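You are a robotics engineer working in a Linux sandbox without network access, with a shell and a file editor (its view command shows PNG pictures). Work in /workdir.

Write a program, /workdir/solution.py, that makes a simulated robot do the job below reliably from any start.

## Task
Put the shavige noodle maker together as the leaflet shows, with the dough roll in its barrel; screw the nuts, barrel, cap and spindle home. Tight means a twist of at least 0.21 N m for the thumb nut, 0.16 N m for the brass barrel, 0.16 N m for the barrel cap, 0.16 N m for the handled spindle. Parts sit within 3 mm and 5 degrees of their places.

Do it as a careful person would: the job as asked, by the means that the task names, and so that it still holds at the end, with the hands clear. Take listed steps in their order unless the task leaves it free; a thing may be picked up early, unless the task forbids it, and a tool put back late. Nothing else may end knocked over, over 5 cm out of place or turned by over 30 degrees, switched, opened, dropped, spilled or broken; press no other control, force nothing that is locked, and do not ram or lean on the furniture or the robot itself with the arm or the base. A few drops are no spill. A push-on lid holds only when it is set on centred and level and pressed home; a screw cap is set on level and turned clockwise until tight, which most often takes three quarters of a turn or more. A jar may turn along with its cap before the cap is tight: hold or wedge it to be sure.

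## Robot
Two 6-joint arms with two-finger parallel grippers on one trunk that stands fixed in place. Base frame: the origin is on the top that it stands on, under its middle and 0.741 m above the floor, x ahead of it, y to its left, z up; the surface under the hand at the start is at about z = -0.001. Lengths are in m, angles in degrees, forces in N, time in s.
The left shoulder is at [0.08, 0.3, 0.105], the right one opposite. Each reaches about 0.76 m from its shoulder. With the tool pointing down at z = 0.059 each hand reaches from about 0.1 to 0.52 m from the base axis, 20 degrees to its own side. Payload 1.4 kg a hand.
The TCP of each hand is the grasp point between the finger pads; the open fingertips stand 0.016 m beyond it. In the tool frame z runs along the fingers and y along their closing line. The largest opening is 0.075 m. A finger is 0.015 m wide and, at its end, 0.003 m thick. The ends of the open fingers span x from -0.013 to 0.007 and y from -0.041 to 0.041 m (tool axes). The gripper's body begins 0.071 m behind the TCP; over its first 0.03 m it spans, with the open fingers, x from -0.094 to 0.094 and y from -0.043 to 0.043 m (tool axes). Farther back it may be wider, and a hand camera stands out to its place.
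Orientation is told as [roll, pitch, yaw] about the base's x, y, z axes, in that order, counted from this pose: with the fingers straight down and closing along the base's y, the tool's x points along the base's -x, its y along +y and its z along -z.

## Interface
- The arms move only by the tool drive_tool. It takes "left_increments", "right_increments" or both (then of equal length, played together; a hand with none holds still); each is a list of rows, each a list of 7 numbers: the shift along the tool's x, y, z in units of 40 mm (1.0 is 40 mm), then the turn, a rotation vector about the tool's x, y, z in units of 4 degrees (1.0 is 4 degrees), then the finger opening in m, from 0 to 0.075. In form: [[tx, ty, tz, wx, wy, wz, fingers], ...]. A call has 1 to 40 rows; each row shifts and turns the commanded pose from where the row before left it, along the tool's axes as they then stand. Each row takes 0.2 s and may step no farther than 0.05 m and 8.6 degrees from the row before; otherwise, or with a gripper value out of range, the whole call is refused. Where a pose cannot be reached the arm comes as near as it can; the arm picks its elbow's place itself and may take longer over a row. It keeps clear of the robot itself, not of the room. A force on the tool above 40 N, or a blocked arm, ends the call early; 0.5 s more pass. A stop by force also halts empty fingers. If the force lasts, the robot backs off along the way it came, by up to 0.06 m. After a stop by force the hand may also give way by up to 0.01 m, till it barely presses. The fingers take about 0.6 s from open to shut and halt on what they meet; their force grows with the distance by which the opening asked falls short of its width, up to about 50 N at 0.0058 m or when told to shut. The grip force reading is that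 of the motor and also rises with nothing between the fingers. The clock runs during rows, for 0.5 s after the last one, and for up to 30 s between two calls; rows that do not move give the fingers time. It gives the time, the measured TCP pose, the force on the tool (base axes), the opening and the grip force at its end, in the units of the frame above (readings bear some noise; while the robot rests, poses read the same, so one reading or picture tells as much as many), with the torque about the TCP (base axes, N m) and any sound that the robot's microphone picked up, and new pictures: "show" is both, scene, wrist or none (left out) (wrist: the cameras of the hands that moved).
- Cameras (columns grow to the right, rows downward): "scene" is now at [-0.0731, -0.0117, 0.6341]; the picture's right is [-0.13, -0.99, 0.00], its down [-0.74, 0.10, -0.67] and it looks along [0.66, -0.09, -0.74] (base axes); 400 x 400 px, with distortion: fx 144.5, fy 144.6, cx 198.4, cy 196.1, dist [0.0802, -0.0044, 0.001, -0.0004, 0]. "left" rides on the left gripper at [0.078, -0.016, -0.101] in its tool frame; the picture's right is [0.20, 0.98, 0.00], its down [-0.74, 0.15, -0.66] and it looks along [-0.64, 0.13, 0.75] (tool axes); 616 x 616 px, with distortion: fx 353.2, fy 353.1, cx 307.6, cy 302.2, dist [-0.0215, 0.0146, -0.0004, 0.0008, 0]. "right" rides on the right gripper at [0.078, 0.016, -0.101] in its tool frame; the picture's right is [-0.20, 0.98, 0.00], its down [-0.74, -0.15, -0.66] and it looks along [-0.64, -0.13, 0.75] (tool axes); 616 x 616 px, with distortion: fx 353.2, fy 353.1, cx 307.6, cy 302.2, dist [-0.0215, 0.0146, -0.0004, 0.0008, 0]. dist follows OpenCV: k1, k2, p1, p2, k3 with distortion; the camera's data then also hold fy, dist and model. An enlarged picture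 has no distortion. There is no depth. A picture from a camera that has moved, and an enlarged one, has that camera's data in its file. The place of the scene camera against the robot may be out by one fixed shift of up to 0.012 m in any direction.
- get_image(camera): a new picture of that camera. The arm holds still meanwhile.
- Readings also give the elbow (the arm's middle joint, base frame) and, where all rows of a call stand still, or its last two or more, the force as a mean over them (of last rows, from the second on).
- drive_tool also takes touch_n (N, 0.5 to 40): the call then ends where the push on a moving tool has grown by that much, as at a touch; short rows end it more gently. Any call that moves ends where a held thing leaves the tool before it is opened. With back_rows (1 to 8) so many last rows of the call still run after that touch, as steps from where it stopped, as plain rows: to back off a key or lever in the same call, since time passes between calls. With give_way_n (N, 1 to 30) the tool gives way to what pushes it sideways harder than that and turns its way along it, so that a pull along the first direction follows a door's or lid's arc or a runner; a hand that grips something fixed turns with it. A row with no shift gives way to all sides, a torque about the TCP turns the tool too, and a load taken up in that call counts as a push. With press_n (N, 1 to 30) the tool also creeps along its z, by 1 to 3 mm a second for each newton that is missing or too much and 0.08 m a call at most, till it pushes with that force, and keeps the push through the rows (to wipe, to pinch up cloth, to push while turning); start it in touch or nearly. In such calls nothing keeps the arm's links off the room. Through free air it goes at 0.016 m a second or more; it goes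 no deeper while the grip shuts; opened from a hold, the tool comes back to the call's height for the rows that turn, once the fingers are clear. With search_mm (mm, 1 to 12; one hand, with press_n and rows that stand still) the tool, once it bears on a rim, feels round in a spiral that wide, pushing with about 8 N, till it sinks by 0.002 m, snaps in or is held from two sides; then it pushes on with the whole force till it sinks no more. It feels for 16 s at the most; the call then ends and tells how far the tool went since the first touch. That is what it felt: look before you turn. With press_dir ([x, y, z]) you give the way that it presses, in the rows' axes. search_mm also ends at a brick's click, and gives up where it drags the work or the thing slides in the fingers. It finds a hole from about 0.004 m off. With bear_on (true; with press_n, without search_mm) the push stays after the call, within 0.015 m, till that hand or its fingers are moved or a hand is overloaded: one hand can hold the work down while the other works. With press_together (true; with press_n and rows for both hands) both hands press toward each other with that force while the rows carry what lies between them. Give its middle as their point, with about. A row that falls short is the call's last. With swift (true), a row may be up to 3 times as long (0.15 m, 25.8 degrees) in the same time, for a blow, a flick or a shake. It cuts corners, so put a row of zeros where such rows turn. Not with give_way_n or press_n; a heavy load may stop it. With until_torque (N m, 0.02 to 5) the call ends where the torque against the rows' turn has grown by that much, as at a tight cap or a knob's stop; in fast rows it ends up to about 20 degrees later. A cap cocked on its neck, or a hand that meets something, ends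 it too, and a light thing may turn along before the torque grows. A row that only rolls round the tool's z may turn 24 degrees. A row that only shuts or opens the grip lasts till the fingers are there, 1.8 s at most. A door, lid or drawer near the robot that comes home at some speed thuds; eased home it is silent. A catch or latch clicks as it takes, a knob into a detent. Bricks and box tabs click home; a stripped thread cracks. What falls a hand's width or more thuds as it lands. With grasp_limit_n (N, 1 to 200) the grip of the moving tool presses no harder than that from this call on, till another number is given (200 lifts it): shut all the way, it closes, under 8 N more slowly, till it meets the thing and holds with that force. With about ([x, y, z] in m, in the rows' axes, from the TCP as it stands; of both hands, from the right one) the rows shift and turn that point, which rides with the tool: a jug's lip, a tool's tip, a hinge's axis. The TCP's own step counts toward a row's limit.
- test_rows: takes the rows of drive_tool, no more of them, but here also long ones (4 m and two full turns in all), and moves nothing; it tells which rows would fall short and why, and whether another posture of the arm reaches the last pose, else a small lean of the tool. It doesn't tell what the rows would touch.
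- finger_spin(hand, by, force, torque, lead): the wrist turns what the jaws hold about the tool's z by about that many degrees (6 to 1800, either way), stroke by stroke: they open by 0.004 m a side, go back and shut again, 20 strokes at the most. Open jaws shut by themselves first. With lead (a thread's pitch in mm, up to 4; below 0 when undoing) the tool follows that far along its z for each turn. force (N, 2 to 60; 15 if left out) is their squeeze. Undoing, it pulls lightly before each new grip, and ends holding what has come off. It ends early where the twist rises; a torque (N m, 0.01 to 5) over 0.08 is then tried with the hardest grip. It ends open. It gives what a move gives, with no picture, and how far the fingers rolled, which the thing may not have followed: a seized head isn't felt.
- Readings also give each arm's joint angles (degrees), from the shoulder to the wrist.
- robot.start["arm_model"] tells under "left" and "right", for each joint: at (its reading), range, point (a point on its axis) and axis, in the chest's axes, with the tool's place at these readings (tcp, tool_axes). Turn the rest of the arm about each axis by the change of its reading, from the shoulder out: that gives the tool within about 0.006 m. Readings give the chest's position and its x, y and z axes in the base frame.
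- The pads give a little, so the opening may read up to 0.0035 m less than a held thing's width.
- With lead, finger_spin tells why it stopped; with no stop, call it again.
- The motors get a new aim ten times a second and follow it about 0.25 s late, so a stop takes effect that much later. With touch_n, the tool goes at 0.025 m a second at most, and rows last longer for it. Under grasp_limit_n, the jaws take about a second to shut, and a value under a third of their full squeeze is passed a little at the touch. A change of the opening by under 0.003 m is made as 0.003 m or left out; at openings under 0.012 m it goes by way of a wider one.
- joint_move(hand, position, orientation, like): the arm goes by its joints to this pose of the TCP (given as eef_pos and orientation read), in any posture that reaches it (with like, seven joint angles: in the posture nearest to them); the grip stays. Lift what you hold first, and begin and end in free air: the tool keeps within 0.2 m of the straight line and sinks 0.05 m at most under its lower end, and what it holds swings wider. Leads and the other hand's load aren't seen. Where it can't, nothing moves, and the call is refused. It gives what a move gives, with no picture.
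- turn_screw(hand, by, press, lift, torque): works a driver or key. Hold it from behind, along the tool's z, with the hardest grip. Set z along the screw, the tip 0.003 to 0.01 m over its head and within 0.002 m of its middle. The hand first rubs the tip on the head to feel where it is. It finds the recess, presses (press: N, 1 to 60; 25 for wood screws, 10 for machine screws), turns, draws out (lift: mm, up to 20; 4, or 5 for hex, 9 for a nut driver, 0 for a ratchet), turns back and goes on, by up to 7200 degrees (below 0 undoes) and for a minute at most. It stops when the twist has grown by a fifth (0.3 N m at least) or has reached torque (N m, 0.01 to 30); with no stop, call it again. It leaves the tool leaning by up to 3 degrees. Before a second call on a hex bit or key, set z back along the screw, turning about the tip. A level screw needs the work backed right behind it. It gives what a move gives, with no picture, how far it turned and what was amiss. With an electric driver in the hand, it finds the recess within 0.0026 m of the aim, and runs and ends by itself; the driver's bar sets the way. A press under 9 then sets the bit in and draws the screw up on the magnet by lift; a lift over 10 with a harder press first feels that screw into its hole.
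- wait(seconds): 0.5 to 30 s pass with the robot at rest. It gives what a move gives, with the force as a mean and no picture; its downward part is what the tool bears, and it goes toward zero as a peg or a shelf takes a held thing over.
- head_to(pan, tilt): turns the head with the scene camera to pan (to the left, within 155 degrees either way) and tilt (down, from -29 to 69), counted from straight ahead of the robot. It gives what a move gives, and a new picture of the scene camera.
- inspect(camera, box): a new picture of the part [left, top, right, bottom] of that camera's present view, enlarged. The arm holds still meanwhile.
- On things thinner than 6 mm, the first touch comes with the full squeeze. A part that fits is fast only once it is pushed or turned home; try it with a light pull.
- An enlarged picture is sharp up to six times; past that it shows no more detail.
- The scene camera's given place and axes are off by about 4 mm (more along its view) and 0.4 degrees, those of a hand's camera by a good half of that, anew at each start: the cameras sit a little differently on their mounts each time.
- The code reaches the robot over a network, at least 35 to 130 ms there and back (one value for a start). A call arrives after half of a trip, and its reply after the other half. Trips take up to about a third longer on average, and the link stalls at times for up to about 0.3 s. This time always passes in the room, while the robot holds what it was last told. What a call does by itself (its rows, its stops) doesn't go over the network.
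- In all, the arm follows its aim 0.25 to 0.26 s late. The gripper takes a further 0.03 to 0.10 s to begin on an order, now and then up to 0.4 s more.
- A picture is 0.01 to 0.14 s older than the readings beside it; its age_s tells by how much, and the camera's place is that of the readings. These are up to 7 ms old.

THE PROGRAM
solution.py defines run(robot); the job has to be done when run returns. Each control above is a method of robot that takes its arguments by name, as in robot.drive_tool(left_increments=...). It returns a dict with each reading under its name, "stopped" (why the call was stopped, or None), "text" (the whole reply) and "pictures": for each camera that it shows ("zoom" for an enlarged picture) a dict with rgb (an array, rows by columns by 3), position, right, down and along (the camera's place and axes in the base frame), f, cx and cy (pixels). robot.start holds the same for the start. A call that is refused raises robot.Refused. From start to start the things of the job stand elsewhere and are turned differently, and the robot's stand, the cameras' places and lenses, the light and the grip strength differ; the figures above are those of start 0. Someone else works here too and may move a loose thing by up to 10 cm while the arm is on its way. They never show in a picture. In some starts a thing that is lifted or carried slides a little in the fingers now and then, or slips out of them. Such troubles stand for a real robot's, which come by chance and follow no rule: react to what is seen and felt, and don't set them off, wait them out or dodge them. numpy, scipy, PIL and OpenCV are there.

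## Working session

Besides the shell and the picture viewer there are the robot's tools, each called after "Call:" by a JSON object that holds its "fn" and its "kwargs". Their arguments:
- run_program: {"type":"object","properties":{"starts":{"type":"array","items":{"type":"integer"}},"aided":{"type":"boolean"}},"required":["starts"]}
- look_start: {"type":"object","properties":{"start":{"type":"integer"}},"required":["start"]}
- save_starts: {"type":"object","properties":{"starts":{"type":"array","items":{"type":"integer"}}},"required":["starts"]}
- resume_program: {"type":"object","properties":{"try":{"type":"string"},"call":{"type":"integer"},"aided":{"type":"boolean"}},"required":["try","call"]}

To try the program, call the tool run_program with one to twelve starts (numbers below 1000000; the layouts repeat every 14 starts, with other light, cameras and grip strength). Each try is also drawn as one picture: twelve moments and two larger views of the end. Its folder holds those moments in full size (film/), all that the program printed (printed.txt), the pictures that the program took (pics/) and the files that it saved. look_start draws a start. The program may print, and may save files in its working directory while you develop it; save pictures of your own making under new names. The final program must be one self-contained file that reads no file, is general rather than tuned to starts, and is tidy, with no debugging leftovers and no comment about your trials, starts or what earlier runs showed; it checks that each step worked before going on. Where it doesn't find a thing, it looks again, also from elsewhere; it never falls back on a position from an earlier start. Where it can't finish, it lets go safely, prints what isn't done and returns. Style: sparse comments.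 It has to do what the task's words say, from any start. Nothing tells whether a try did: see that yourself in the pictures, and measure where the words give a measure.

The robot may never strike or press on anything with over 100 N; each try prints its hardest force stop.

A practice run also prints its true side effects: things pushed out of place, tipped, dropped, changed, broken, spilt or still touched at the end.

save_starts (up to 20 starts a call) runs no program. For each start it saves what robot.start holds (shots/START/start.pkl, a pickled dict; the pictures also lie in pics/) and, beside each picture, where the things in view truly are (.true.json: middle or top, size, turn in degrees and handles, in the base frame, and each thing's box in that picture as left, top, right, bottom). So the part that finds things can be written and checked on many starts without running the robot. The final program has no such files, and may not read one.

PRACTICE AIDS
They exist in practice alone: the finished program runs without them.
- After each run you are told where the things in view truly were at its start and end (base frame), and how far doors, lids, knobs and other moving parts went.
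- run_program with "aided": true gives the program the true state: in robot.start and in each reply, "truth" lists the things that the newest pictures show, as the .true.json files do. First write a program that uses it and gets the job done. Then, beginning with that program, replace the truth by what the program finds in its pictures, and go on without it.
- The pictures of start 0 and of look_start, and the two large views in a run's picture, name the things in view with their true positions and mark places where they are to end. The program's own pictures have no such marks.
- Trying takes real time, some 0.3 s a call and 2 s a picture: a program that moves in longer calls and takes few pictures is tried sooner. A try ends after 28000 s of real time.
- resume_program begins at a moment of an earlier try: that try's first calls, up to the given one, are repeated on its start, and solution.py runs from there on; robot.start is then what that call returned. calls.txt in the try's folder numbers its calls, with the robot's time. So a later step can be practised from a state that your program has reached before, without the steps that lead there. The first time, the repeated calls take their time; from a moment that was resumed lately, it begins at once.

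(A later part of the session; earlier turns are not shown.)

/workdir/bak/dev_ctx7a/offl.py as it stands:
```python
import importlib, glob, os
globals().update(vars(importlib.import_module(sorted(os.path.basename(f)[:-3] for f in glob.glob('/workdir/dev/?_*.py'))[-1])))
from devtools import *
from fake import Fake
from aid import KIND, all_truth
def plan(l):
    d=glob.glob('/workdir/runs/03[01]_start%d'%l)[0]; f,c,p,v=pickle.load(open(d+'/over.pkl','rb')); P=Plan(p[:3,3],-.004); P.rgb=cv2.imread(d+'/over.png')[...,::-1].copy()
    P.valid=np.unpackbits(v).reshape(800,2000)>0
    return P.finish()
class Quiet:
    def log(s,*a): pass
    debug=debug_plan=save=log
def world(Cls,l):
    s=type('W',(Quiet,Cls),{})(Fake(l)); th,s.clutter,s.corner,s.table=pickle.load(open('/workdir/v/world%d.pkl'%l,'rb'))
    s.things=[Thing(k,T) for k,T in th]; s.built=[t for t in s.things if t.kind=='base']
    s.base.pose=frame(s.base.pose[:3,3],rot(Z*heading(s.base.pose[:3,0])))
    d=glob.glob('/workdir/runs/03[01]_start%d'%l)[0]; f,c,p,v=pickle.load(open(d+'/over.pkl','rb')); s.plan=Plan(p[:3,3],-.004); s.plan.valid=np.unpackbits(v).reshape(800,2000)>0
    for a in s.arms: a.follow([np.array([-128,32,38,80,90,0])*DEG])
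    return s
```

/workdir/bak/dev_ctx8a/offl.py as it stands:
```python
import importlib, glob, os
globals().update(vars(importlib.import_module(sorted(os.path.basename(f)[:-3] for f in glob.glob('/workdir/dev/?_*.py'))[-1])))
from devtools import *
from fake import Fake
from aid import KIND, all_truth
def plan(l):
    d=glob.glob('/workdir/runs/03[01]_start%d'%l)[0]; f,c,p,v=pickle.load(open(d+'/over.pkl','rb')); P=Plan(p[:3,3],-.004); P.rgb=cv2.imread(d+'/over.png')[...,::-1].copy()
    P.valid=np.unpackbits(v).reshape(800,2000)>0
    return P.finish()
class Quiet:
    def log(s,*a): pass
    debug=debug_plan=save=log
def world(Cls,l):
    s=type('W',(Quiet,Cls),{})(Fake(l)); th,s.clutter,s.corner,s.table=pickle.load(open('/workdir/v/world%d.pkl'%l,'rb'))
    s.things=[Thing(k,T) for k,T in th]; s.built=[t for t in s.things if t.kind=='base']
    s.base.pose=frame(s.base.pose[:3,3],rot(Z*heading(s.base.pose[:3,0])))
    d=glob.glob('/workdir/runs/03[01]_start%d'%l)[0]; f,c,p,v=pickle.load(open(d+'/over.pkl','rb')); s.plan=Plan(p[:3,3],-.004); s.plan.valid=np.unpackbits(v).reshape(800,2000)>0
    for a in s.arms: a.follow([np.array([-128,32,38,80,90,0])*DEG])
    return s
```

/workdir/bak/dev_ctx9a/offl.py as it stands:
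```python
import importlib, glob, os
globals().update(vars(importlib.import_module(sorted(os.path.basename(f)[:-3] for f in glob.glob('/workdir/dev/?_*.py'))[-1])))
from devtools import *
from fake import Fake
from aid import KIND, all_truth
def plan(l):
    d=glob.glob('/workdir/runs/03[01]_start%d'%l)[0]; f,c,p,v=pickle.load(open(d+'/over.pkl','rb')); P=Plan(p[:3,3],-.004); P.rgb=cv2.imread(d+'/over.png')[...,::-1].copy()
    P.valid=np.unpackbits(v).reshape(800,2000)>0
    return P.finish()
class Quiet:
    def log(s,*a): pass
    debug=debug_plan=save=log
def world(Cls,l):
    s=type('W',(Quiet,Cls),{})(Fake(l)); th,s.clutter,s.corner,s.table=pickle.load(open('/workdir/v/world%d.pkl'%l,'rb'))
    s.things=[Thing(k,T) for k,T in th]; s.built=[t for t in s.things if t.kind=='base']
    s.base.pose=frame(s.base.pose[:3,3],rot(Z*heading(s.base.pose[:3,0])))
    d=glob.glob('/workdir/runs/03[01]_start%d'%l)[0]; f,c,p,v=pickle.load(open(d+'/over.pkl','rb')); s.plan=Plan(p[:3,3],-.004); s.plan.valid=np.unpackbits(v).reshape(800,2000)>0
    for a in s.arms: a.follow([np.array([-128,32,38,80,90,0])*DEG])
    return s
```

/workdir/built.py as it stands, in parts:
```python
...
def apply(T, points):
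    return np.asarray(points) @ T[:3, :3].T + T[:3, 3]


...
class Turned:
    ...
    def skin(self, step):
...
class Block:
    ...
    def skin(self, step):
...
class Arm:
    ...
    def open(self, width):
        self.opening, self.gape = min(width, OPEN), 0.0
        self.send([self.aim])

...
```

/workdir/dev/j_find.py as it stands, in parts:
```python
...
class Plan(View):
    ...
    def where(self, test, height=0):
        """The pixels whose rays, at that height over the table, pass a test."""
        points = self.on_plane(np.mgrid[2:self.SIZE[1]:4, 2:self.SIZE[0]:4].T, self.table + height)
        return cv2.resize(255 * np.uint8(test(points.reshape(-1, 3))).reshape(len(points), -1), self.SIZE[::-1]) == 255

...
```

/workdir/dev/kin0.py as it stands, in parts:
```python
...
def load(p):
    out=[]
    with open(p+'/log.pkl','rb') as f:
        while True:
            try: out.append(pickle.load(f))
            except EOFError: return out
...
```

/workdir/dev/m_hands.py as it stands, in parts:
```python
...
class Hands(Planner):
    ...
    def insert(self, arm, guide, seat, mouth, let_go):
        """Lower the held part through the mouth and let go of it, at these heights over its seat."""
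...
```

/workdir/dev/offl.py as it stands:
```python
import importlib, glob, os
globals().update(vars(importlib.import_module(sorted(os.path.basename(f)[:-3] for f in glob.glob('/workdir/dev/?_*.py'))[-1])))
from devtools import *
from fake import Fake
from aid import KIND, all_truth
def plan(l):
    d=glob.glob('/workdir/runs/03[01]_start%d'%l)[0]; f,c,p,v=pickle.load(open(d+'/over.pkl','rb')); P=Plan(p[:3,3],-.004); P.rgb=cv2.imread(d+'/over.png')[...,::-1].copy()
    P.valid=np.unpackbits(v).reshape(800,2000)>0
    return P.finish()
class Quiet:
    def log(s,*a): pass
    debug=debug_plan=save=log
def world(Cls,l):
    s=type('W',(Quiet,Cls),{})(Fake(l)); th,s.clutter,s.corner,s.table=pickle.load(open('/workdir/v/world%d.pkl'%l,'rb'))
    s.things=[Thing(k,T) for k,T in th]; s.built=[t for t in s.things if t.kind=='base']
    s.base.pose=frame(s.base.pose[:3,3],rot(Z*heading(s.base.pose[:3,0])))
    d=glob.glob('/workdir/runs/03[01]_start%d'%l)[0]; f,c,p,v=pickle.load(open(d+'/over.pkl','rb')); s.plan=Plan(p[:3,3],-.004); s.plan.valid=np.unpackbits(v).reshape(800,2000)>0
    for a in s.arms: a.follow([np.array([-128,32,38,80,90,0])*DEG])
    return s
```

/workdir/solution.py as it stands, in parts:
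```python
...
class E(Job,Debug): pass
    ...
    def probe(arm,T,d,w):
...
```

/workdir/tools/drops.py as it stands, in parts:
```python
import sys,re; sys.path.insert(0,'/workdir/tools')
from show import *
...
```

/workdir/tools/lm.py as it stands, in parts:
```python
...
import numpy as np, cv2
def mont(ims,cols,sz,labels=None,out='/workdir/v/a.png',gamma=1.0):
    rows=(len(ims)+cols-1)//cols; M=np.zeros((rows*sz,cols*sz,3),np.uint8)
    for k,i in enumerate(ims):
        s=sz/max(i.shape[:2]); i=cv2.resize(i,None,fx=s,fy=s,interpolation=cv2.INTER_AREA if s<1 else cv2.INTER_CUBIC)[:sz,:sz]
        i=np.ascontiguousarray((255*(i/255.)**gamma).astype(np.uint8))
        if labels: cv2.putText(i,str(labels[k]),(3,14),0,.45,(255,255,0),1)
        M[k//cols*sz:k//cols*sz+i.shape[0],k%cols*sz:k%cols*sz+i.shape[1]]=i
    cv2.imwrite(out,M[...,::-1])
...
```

```bash
cd /workdir && cp tools/sol_dev.py solution.py; cat > tools/guard2.py <<'EOF'
import sys,re,collections; sys.path.insert(0,'/workdir/dev')
from offl import *
P=SHAPES['plate'][0]
def boxd(p,lo,hi): return norm(np.maximum(np.maximum(lo-p,p-hi),0),axis=-1)
SK={s:np.vstack([b.skin(2*MM) for b in FINGERS[s]]) for s in FINGERS}
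def pts(w): return np.vstack([SK[s]+(0,s*w/2,0) for s in SK])
LO,HI=np.array([.024,.2,-.1]),np.array([.096,.4,.02])
R=[];c=collections.Counter()
for st in (6,20):
    for side,Ts,w,real,t in pickle.load(open('/workdir/runs/043_start%d/probe.pkl'%st,'rb')):
        m=re.search(r'\(row (\d+): ([^;(]*)',t)
        if not m: c[t[:40]]+=1; k=40
        else: k=int(m.group(1)); c[m.group(2)+str(min(k,9))]+=1
        if k>=8 and (not m or 'body' in m.group(2)): R.append((st,side,Ts[min(max(k-9,0),31)],w,real,k))
if __name__=='__main__':
  print(c)
  for st in (6,20):
    for side in ('left','right'):
        for same in (1,0):
            for use in (3,4)[:2-same]:
                D=[boxd(apply(r[2],pts(r[use])),LO,HI).min()/MM for r in R if r[0]==st and r[1]==side and (abs(r[3]-r[4])<1e-3)==same]
                print(st,side,same,use,len(D),np.percentile(D,[0,10,25,50,75,90,100]).round(1))
EOF
python tools/guard2.py
```

```text
Counter({"the arm would meet the robot's body9": 547, "the arm would meet the robot's body8": 264, 'every row is in reach': 146, "the arm would meet the robot's body6": 2, "the arm would meet the robot's body5": 1})
6 left 1 3 179 [ 0.   0.4  2.2  9.2 18.  21.2 28.6]
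6 left 0 3 60 [ 0.   0.   0.6  6.2 25.5 29.9 31.8]
6 left 0 4 60 [ 0.   0.   8.7 12.3 17.9 20.3 33.1]
6 right 1 3 180 [ 0.   4.5 11.5 17.6 22.4 27.2 31.3]
6 right 0 3 60 [ 0.   1.1  8.5 19.3 26.3 29.  31.5]
6 right 0 4 60 [ 0.   7.4 14.  19.4 23.3 28.2 31.5]
20 left 1 3 179 [ 0.   0.6  1.5  9.  19.1 23.8 28.2]
20 left 0 3 59 [ 0.   0.2  0.9  8.3 26.2 29.4 30.6]
20 left 0 4 59 [ 0.   2.1  7.5 12.3 18.2 20.5 25.9]
20 right 1 3 180 [ 0.   5.7 10.  16.4 22.  25.8 31.4]
20 right 0 3 60 [ 0.   3.2 13.8 20.8 26.3 29.6 31.5]
20 right 0 4 60 [ 1.   6.8 10.7 18.8 23.5 28.9 31.8]
```

```bash
cd /workdir && cat > /tmp/t.py <<'EOF'
import sys; sys.path.insert(0,'/workdir/tools')
from guard2 import *
im=np.full((700,1400,3),255,np.uint8)
for k in (0,1): cv2.rectangle(im,(k*700+24*4+80,(200-110)*4),(k*700+96*4+80,700),(200,200,200),-1)
for st,side,T,w,real,k in R:
    p=apply(T,pts(real)); d=boxd(p,LO,HI); b=p[d.argmin()]/MM
    col=(0,0,255) if k==8 else (0,160,0) if k==40 else (255,0,0)
    cv2.putText(im,'%d'%b[2],(int(b[0]*4+80+700*(side=='right'))-5,int((b[1]-110)*4)+3),0,.3,col,1,cv2.LINE_AA)
cv2.imwrite('/workdir/v/a.png',im)
EOF
python /tmp/t.py
```

```text
(no output)
```

View /workdir/v/a.png

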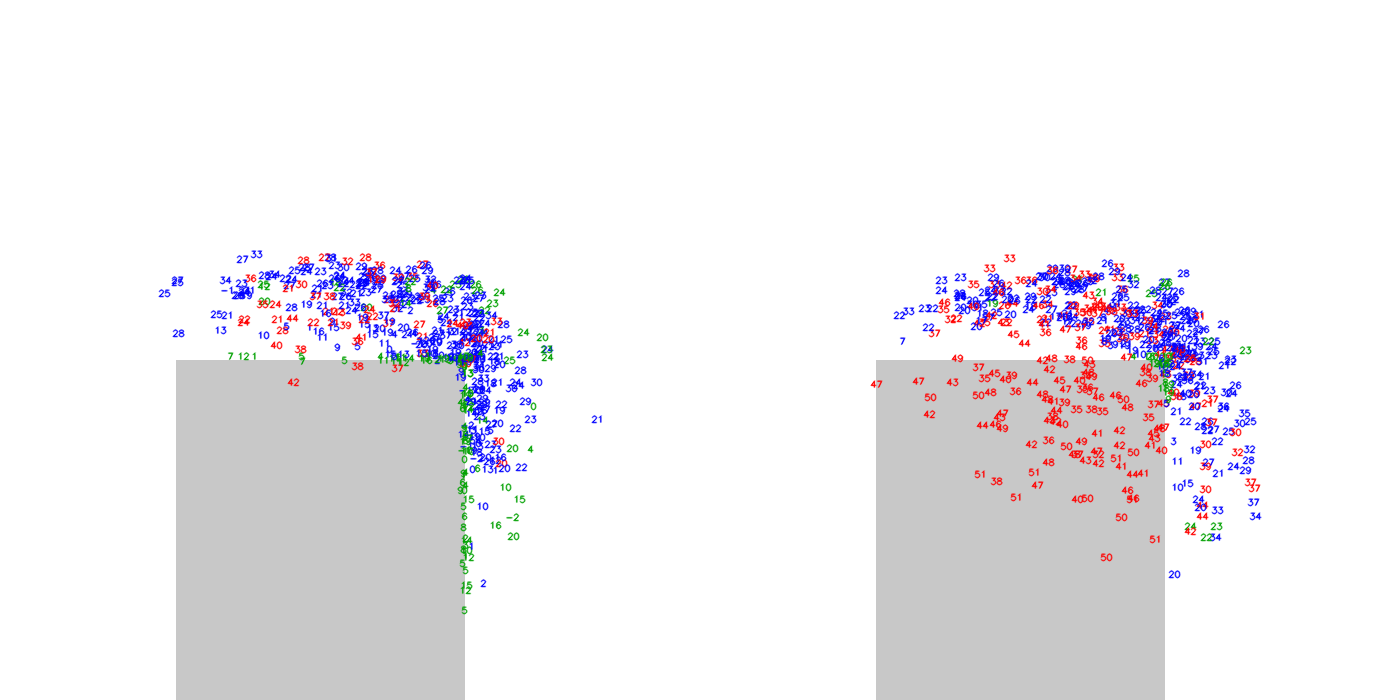

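```bash
cd /workdir && cat > /tmp/t.py <<'EOF'
import sys; sys.path.insert(0,'/workdir/tools')
from guard2 import *
T=np.array([r[2] for r in R]); W=np.array([r[4] for r in R]); K=np.array([r[5] for r in R]); s=np.linspace(0,1,25)[:,None]
def finger(x,usew=True):
    out=[]
    for side in (-1,1):
        p=((1-s)*x[:3]+s*x[3:6])*MM; p=(p+Y*(W[:,None,None] if usew else 0.05)/2)*(1,side,1)
        out.append(p@np.swapaxes(T[:,:3,:3],1,2)+T[:,None,:3,3])
    return np.concatenate(out,1)/MM
def cap(x): p=finger(x); return boxd(p,np.array([x[6],x[7],x[8]]),np.array([x[6],400,x[8]])).min(1)-x[9]
def rbox(x): p=finger(x); return boxd(p,np.array([x[6]-abs(x[10]),x[7],x[8]-abs(x[11])]),np.array([x[6]+abs(x[10]),400,x[8]+abs(x[11])])).min(1)-x[9]
def rbox2(x): p=finger(x); return (boxd(p,np.array([x[6]-abs(x[10]),x[7],x[8]-abs(x[11])]),np.array([x[6]+abs(x[10]),400,x[8]+abs(x[11])]))-np.tile(s[:,0],2)*x[12]).min(1)-x[9]
def res(d): return np.where(K==8,np.maximum(d,0),np.where(K==40,np.minimum(d,0),d))
for f,x0 in ((cap,[0,0,0,-30,10,-50,60,230,20,60]),(rbox,[0,0,0,-30,10,-50,60,200,30,20,36,30]),(rbox2,[0,0,16,-30,10,-50,60,200,30,2,36,30,30])):
    o=least_squares(lambda x:res(f(x)),np.array(x0,float),loss='soft_l1'); print(f.__name__,o.x,np.percentile(abs(o.fun[(K>8)&(K<40)]),[50,80,95]))
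for top in (20,40,50,60,67,80):
    D=np.array([boxd(apply(r[2],pts(r[4])),LO,np.r_[HI[:2],top*MM]).min()/MM for r in R]); print(top,np.percentile(D[(K>8)&(K<40)],[5,25,50,75,95]),np.percentile(D[K==8],[50,95]),np.percentile(D[K==40],[5,50]))
EOF
python /tmp/t.py
```

```text
cap [ -8.25   0.64 -14.71 -33.49   2.52 -39.98  62.82 226.61  43.85  57.05] [1.95 4.39 7.75]
rbox [ -8.14   0.92 -14.15 -32.24   2.18 -38.5   62.78 226.18  42.73  55.86   0.5    2.88] [1.9  4.28 7.74]
rbox2 [  1.67   0.83  18.72 -26.03  -2.88 -67.48  61.91 225.33  41.35  41.49   2.03   1.15  34.65] [2.05 4.17 6.72]
20 [ 1.86  7.13 12.73 18.61 23.67] [22.04 30.51] [0.   0.85]
40 [ 0.    3.    7.2  12.38 16.01] [ 6.45 15.7 ] [0.   0.82]
50 [ 0.    1.1   5.13  9.46 12.72] [ 0.39 11.54] [0.  0.8]
60 [ 0.    0.    3.13  6.72 10.03] [0.   8.07] [0.   0.77]
67 [0.   0.   1.25 4.57 8.91] [0.   6.12] [0.  0.7]
80 [0.   0.   0.   1.93 7.81] [0.   3.55] [0.   0.57]
```

```bash
cd /workdir && cat > /tmp/t.py <<'EOF'
import sys; sys.path.insert(0,'/workdir/tools')
from guard2 import *
T=np.array([r[2] for r in R]); W=np.array([r[4] for r in R]); K=np.array([r[5] for r in R]); rng=np.random.default_rng(0)
def res(d): return np.where(K==8,np.maximum(d,0),np.where(K==40,np.minimum(d,0),d))
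def model(x,nf,kind):
    F=x[:4*nf].reshape(-1,4); B=x[4*nf:]; out=[]
    for side in (-1,1):
        p=(F[:,:3]+Y*W[:,None,None]/2/MM)*(1,side,1); p=p@np.swapaxes(T[:,:3,:3],1,2)+T[:,None,:3,3]/MM
        if kind=='s': d=(norm(p[:,:,None]-B.reshape(-1,4)[:,:3],axis=-1)-B[3::4]).min(2)
        else: d=boxd(p,np.array([B[0],B[1],B[2]]),np.array([B[3],400,B[4]]))
        out.append((d-F[:,3]).min(1))
    return np.min(out,0)
for nf,kind,nb in ((1,'s',1),(2,'s',1),(3,'s',1),(2,'s',2),(3,'s',3),(2,'b',1),(3,'b',1)):
    best=None
    for k in range(6):
        F=np.linspace([-8,0,-10,20],[-35,2,-45,20],nf)+rng.normal(0,4,(nf,4))
        B=(np.linspace([62,226,43,37],[62,290,43,37],nb)+rng.normal(0,6,(nb,4))).ravel() if kind=='s' else np.array([30,195,10,95,70])+rng.normal(0,5,5)
        o=least_squares(lambda x:res(model(x,nf,kind)),np.r_[F.ravel(),B],loss='soft_l1',max_nfev=80)
        if best is None or o.cost<best.cost: best=o
    print(nf,kind,nb,round(best.cost),best.x.round(1),np.percentile(abs(best.fun[(K>8)&(K<40)]),[50,80,95]))
EOF
OMP_NUM_THREADS=1 python /tmp/t.py
```

```text
1 s 1 1683 [-11.3  -1.2 -21.4  97.8  63.7 225.1  46.5 -38.6] [2.43 5.02 8.12]
2 s 1 1200 [   -3.2     0.2     4.   3392.2   -17.1    -2.6   -41.3  3411.5    62.7   227.1    40.5 -3341.6] [2.08 4.11 7.2 ]
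3 s 1 437 [   -2.3     0.5     6.9 -5386.      1.2     9.8   -34.6 -5385.8   -32.      5.2   -25.7 -5384.5    60.1   230.9    41.1  5439.6] [0.82 1.75 2.97]
2 s 2 1348 [ -8.4   0.2 -15.5  43.2 -34.4   5.3 -30.   36.4  62.6 226.7  44.6  14.5  57.4 284.3  39.2  28.3] [1.73 4.21 7.48]
3 s 3 1326 [ -8.2   0.2 -15.5  13.2 -31.3   5.1 -24.6   4.7 -44.4   7.6 -52.2  13.9  62.2 227.2  45.   44.9  49.2 262.6  31.4  59.3  53.9 295.5  36.3  43.9] [1.75 4.2  7.55]
2 b 1 1186 [ -1.6  -0.4   8.3  44.8 -15.1  -2.2 -35.   62.1  53.4 223.5  38.9  65.5  43.8] [1.96 4.21 7.08]
3 b 1 434 [ -2.3   0.4   6.7  52.7   1.4   9.9 -34.6  52.6 -31.7   5.1 -25.7  54.1  59.7 230.   41.3  60.7  41.5] [0.8  1.75 3.05]
```

```bash
cd /workdir && ls && wc -l dev/?_*.py && cat inject.json
```

```text
bak
built.py
dev
inject.json
pics
runs
shots
solution.py
start0
tools
v
    87 dev/a_geom.py
   141 dev/b_solids.py
    41 dev/c_shapes.py
   176 dev/d_vision.py
    72 dev/e_chain.py
    70 dev/f_body.py
   160 dev/g_arm.py
   183 dev/h_bench.py
   118 dev/i_sight.py
   159 dev/j_find.py
   173 dev/k_survey.py
   133 dev/l_plan.py
   235 dev/m_hands.py
   193 dev/n_screw.py
   192 dev/o_job.py
  2133 total
{"25":{"drop":[1,5,8]},"26":{"witness":1},"27":{"drop":[6,11,12]}}
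```

```bash
cd /workdir && cat dev/h_bench.py && cat tools/guard2.py
```

```text
from g_arm import *


class Thing:
    def __init__(self, kind, pose):
        self.kind, self.solids, self.pose = kind, SHAPES[kind], pose
        self.skin, self.sure, self.evidence = SKINS[kind], True, 0
        self.middle = (self.skin.max(0) + self.skin.min(0)) / 2 * Z
        self.reach = norm(self.skin - self.middle, axis=1).max()

    @property
    def centre(self):
        return apply(self.pose, self.middle)


SKINS = {kind: np.vstack([s.skin(6 * MM) for s in solids]) for kind, solids in SHAPES.items()}
HULLS = {kind: [p[ConvexHull(p).vertices] for p in (s.skin(3 * MM) for s in solids)] for kind, solids in SHAPES.items()}
PERIODS = {"base": 120, "collar": 120, "spindle": 180}


class Bench:
    """What is known of the table and the things on it, and the ways of the arms among them."""

    FAR = 0.03
    CELL = 0.008

    def __init__(self, robot):
        self.robot, self.table = robot, 0.0
        self.arms = [Arm(robot, side) for side in ("left", "right")]
        self.plates = [Thing("plate", frame(arm.chain.points[0] * (1, 1, 0))) for arm in self.arms]
        self.things, self.clutter, self.corner = list(self.plates), np.ones((2, 2, 2)), np.zeros(3)
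        self.lens, self.scene_fix = robot.start["pictures"]["scene"], np.eye(4)

    def other(self, arm):
        return self.arms[arm is self.arms[0]]

    def distance(self, balls, things):
        """For each set of balls, how far it keeps from the things, counted up to FAR."""
        flat, owner = balls.reshape(-1, 4), np.repeat(np.arange(len(balls)), balls.shape[1])
        least, low, high = np.full(len(balls), self.FAR), flat.min(0), flat.max(0)
        for thing in things:
            centre, reach = thing.centre, thing.reach + self.FAR
            if norm(np.clip(centre, low[:3], high[:3]) - centre) > reach + high[3]:
                continue
            near = np.flatnonzero(abs(flat[:, 2] - centre[2]) < reach + flat[:, 3])
            near = near[norm(flat[near, :3] - centre, axis=1) < reach + flat[near, 3]]
            local = apply(inv(thing.pose), flat[near, :3]) + Z * 0.006 * (thing.kind == "saucer")
            for solid in thing.solids:
                np.minimum.at(least, owner[near], solid.distance(local) - flat[near, 3])
        return least

    def room(self, balls, skip=()):
        cells = np.moveaxis(balls[..., :3] - self.corner, -1, 0) / self.CELL
        room = ndimage.map_coordinates(self.clutter, cells, order=1, mode="nearest") - balls[..., 3]
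        return np.minimum(room.min(1), self.distance(balls, [t for t in self.things if t not in skip]))

    def clearance(self, arm, q, hand, skip=(), alone=False):
        """For each row of joint angles, the least distance to anything; the fingertips may come closer to the table."""
        result, other = np.full(len(q), -1.0), self.other(arm)
        fixed = [POLE] + other.hull.balls(other.q, other.hull.hand(other.width)[::-9])[:1 if alone else 6]
        reached = np.flatnonzero(arm.chain.margin(q - arm.offsets) > 1.5 * DEG)
        for rows in np.array_split(reached, len(reached) // 64 + 1) if len(reached) else ():
            links = arm.hull.balls(q[rows], hand)
            balls = np.concatenate(links[2:], 1)
            outer = np.concatenate(links[3:5] + [links[5][:, hand[:, 3] > 2 * MM], links[5][:, ::12]], 1)
            heights = balls[..., 2] - balls[..., 3] - self.table
            heights[:, -len(hand):] += 0.006 * (norm(hand[:, :3], axis=1) < 0.05)
            # The robot keeps a centimetre clear of itself, going by its readings.
            guarded = carried(arm.chain.forward(q[rows] - arm.offsets), hand + (0, 0, 0, 0.008))
            result[rows] = np.min([self.room(balls, skip), heights.min(1), self.distance(guarded, self.plates),
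                                   apart(outer, np.concatenate(links[:2], 1)) - 0.008,
                                   apart(np.concatenate([links[2], outer], 1), np.vstack(fixed)) + 0.004], 0)
        return result

    def hand(self, arm):
        """The balls of a hand with what it holds."""
        balls = arm.hull.hand(arm.width if arm.load else arm.opening)
        if arm.load:
            balls = np.vstack([balls, np.insert(apply(arm.load.grip, arm.load.skin[::3]), 3, 2 * MM, 1)])
        return balls

    def route(self, arm, goal):
        """Joint angles to pass on the way to goal, keeping well clear but for the two ends."""
        hand, skip = self.hand(arm), [arm.load]
        if arm.chain.margin(goal - arm.offsets) < 1.5 * DEG:
            raise Blocked("a pose is out of reach")
        ends = np.array([arm.within(arm.q), goal])
        places, slack = arm.chain.forward(ends)[:, :3, 3], self.clearance(arm, ends, hand, skip)

        def passable(q):
            points = arm.chain.forward(q)[:, :3, 3]
            away = norm(points[:, None] - places, axis=2)
            good = points[:, 2] > np.minimum(self.table + 0.11, (places[:, 2] - 0.02 + 0.6 * away).min(1))
            need = np.minimum(0.022, (slack - 0.003 + 0.15 * away).min(1))
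            good[good] = self.clearance(arm, q[good], hand, skip) >= need[good]
            return good

        def joined(a, b):
            way = np.linspace(a, b, int(norm((b - a) * [1, 1, 1, .6, .6, .4]) / (2.5 * DEG)) + 2)
            return passable(way[3::7]).all() and passable(way).all()

        if joined(*ends):
            return ends[1:]
        trees, rng = [[ends[:1]], [ends[1:]]], np.random.default_rng(0)
        vias = np.array([arm.chain.raised(q, height) for height in (0.04, 0.1, 0.18) for q in ends])
        for scale in (10, 20, 30, 45, 60, 60):
            vias = vias[passable(vias) & (abs(arm.chain.inverse(arm.chain.forward(vias)) - vias).max(1) < 1e-3)]
            for via in vias[:14]:
                ways = [next((np.vstack([way, via]) for way in sorted(tree, key=lambda w: norm(w[-1] - via))[:4]
                              if joined(way[-1], via)), None) for tree in trees]
                if all(way is not None for way in ways):
                    way = [*ways[0], *ways[1][-2::-1]]
                    for k in range(len(way) - 2, 0, -1):
                        if len(way) > 3 and joined(way[k - 1], way[k + 1]):
                            del way[k]
                    return way[1:]
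                for tree, way in zip(trees, ways):
                    tree += [] if way is None else [way]
            vias = np.linspace(*ends, 80) + rng.normal(0, scale * DEG, (80, 6)) * [.6, 1, 1, 1, .5, .5]
            vias = vias[norm(vias[:, None] - ends, axis=2).sum(1).argsort()]
        raise Blocked("no clear way for the %s arm" % arm.side)

    def travel(self, arm, goal):
        for _ in range(2):
            if arm.adrift:
                arm.regain_aim()
            self.other(arm).adrift = True
            arm.follow(self.route(arm, goal))
            arm.adrift = norm(gap(arm.tool, arm.chain.forward(goal))[:3]) > (12 if arm.load else 6) * MM
            self.log("arrived", gap(arm.tool, arm.chain.forward(goal)) / TWIST, "ADRIFT" * int(arm.adrift))
            if not arm.adrift:
                break

    def escape(self, arm, tool, least=5):
        """Joint angles, a centimetre apart, that lead from a tool pose out into the open."""
        start, back, options = arm.chain.inverse(tool), -tool[:3, 2], []
        if np.isnan(start).any():
            raise Trouble("a pose is out of reach")
        for direction in (Z, unit(Z + back), back, unit(back * (1, 1, 0.1))):
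            way = [start]
            for _ in range(12):
                q = arm.chain.inverse(shifted(arm.chain.forward(way[-1]), 0.01 * direction))
                reached = arm.chain.margin(q - arm.offsets) > 3 * DEG
                way.append(q if reached else arm.within(arm.chain.raised(way[-1], 0.01)))
            room = self.clearance(arm, np.array(way), self.hand(arm), [arm.load])
            end = least + np.minimum(room[least:], 0.012).argmax()
            loss = np.maximum(min(room[0], 0.004) - room[:end + 1], 0).sum() + 0.2 * max(0.012 - room[end], 0)
            options.append((loss, way[:end + 1]))
            if loss < 0.5 * MM:
                break
        return min(options, key=lambda option: option[0])[1]

    def close_in(self, arm, tool, least=5):
        way = self.escape(arm, tool, least)
        if arm.adrift or abs(way[-1] - arm.q).max() > 6 * DEG:
            self.travel(arm, way[-1])
        arm.follow(way[::-1], 0.45)

    def withdraw(self, arm):
        arm.follow(self.escape(arm, arm.tool)[1:], 0.5)

    def camera(self, arm):
        return arm.tool @ arm.mount if arm else self.scene_fix @ camera_pose(self.lens)

    def raw_pixels(self, arm, points):
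        lens, c = arm.lens if arm else self.lens, apply(inv(self.camera(arm)), points)
        x = np.clip(c[:, :2] / np.maximum(c[:, 2:], 0.01), -2, 2)
        r2 = (x ** 2).sum(1, keepdims=True)
        return x * (1 + lens["dist"][0] * r2 + lens["dist"][1] * r2 ** 2) * lens["f"] + [lens["cx"], lens["cy"]]

    def look(self, arm, points):
        """An enlarged view of the points, by the camera of that arm or, for None, the scene camera."""
        size = len((arm.lens if arm else self.lens)["rgb"])
        u = np.clip(self.raw_pixels(arm, points), 0, size)
        half = max(np.ptp(u, axis=0).max() / 2, size / 12)
        middle = np.clip((u.max(0) + u.min(0)) / 2, half, size - half)
        corners = [int(round(v)) for v in np.r_[middle - half, middle + half]]
        picture = self.robot.inspect(camera=arm.side if arm else "scene", box=corners)["pictures"]["zoom"]
        if arm:
            arm.note(camera_pose(picture) @ inv(arm.given_mount))
        pose = self.camera(arm) if arm else self.scene_fix @ camera_pose(picture)
        return View(picture["rgb"], picture["f"], (picture["cx"], picture["cy"]), pose,
                    gripper(arm.tool, arm.width) if arm else [])
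import sys,re,collections; sys.path.insert(0,'/workdir/dev')
from offl import *
P=SHAPES['plate'][0]
def boxd(p,lo,hi): return norm(np.maximum(np.maximum(lo-p,p-hi),0),axis=-1)
SK={s:np.vstack([b.skin(2*MM) for b in FINGERS[s]]) for s in FINGERS}
def pts(w): return np.vstack([SK[s]+(0,s*w/2,0) for s in SK])
LO,HI=np.array([.024,.2,-.1]),np.array([.096,.4,.02])
R=[];c=collections.Counter()
for st in (6,20):
    for side,Ts,w,real,t in pickle.load(open('/workdir/runs/043_start%d/probe.pkl'%st,'rb')):
        m=re.search(r'\(row (\d+): ([^;(]*)',t)
        if not m: c[t[:40]]+=1; k=40
        else: k=int(m.group(1)); c[m.group(2)+str(min(k,9))]+=1
        if k>=8 and (not m or 'body' in m.group(2)): R.append((st,side,Ts[min(max(k-9,0),31)],w,real,k))
if __name__=='__main__':
  print(c)
  for st in (6,20):
    for side in ('left','right'):
        for same in (1,0):
            for use in (3,4)[:2-same]:
                D=[boxd(apply(r[2],pts(r[use])),LO,HI).min()/MM for r in R if r[0]==st and r[1]==side and (abs(r[3]-r[4])<1e-3)==same]
                print(st,side,same,use,len(D),np.percentile(D,[0,10,25,50,75,90,100]).round(1))
```

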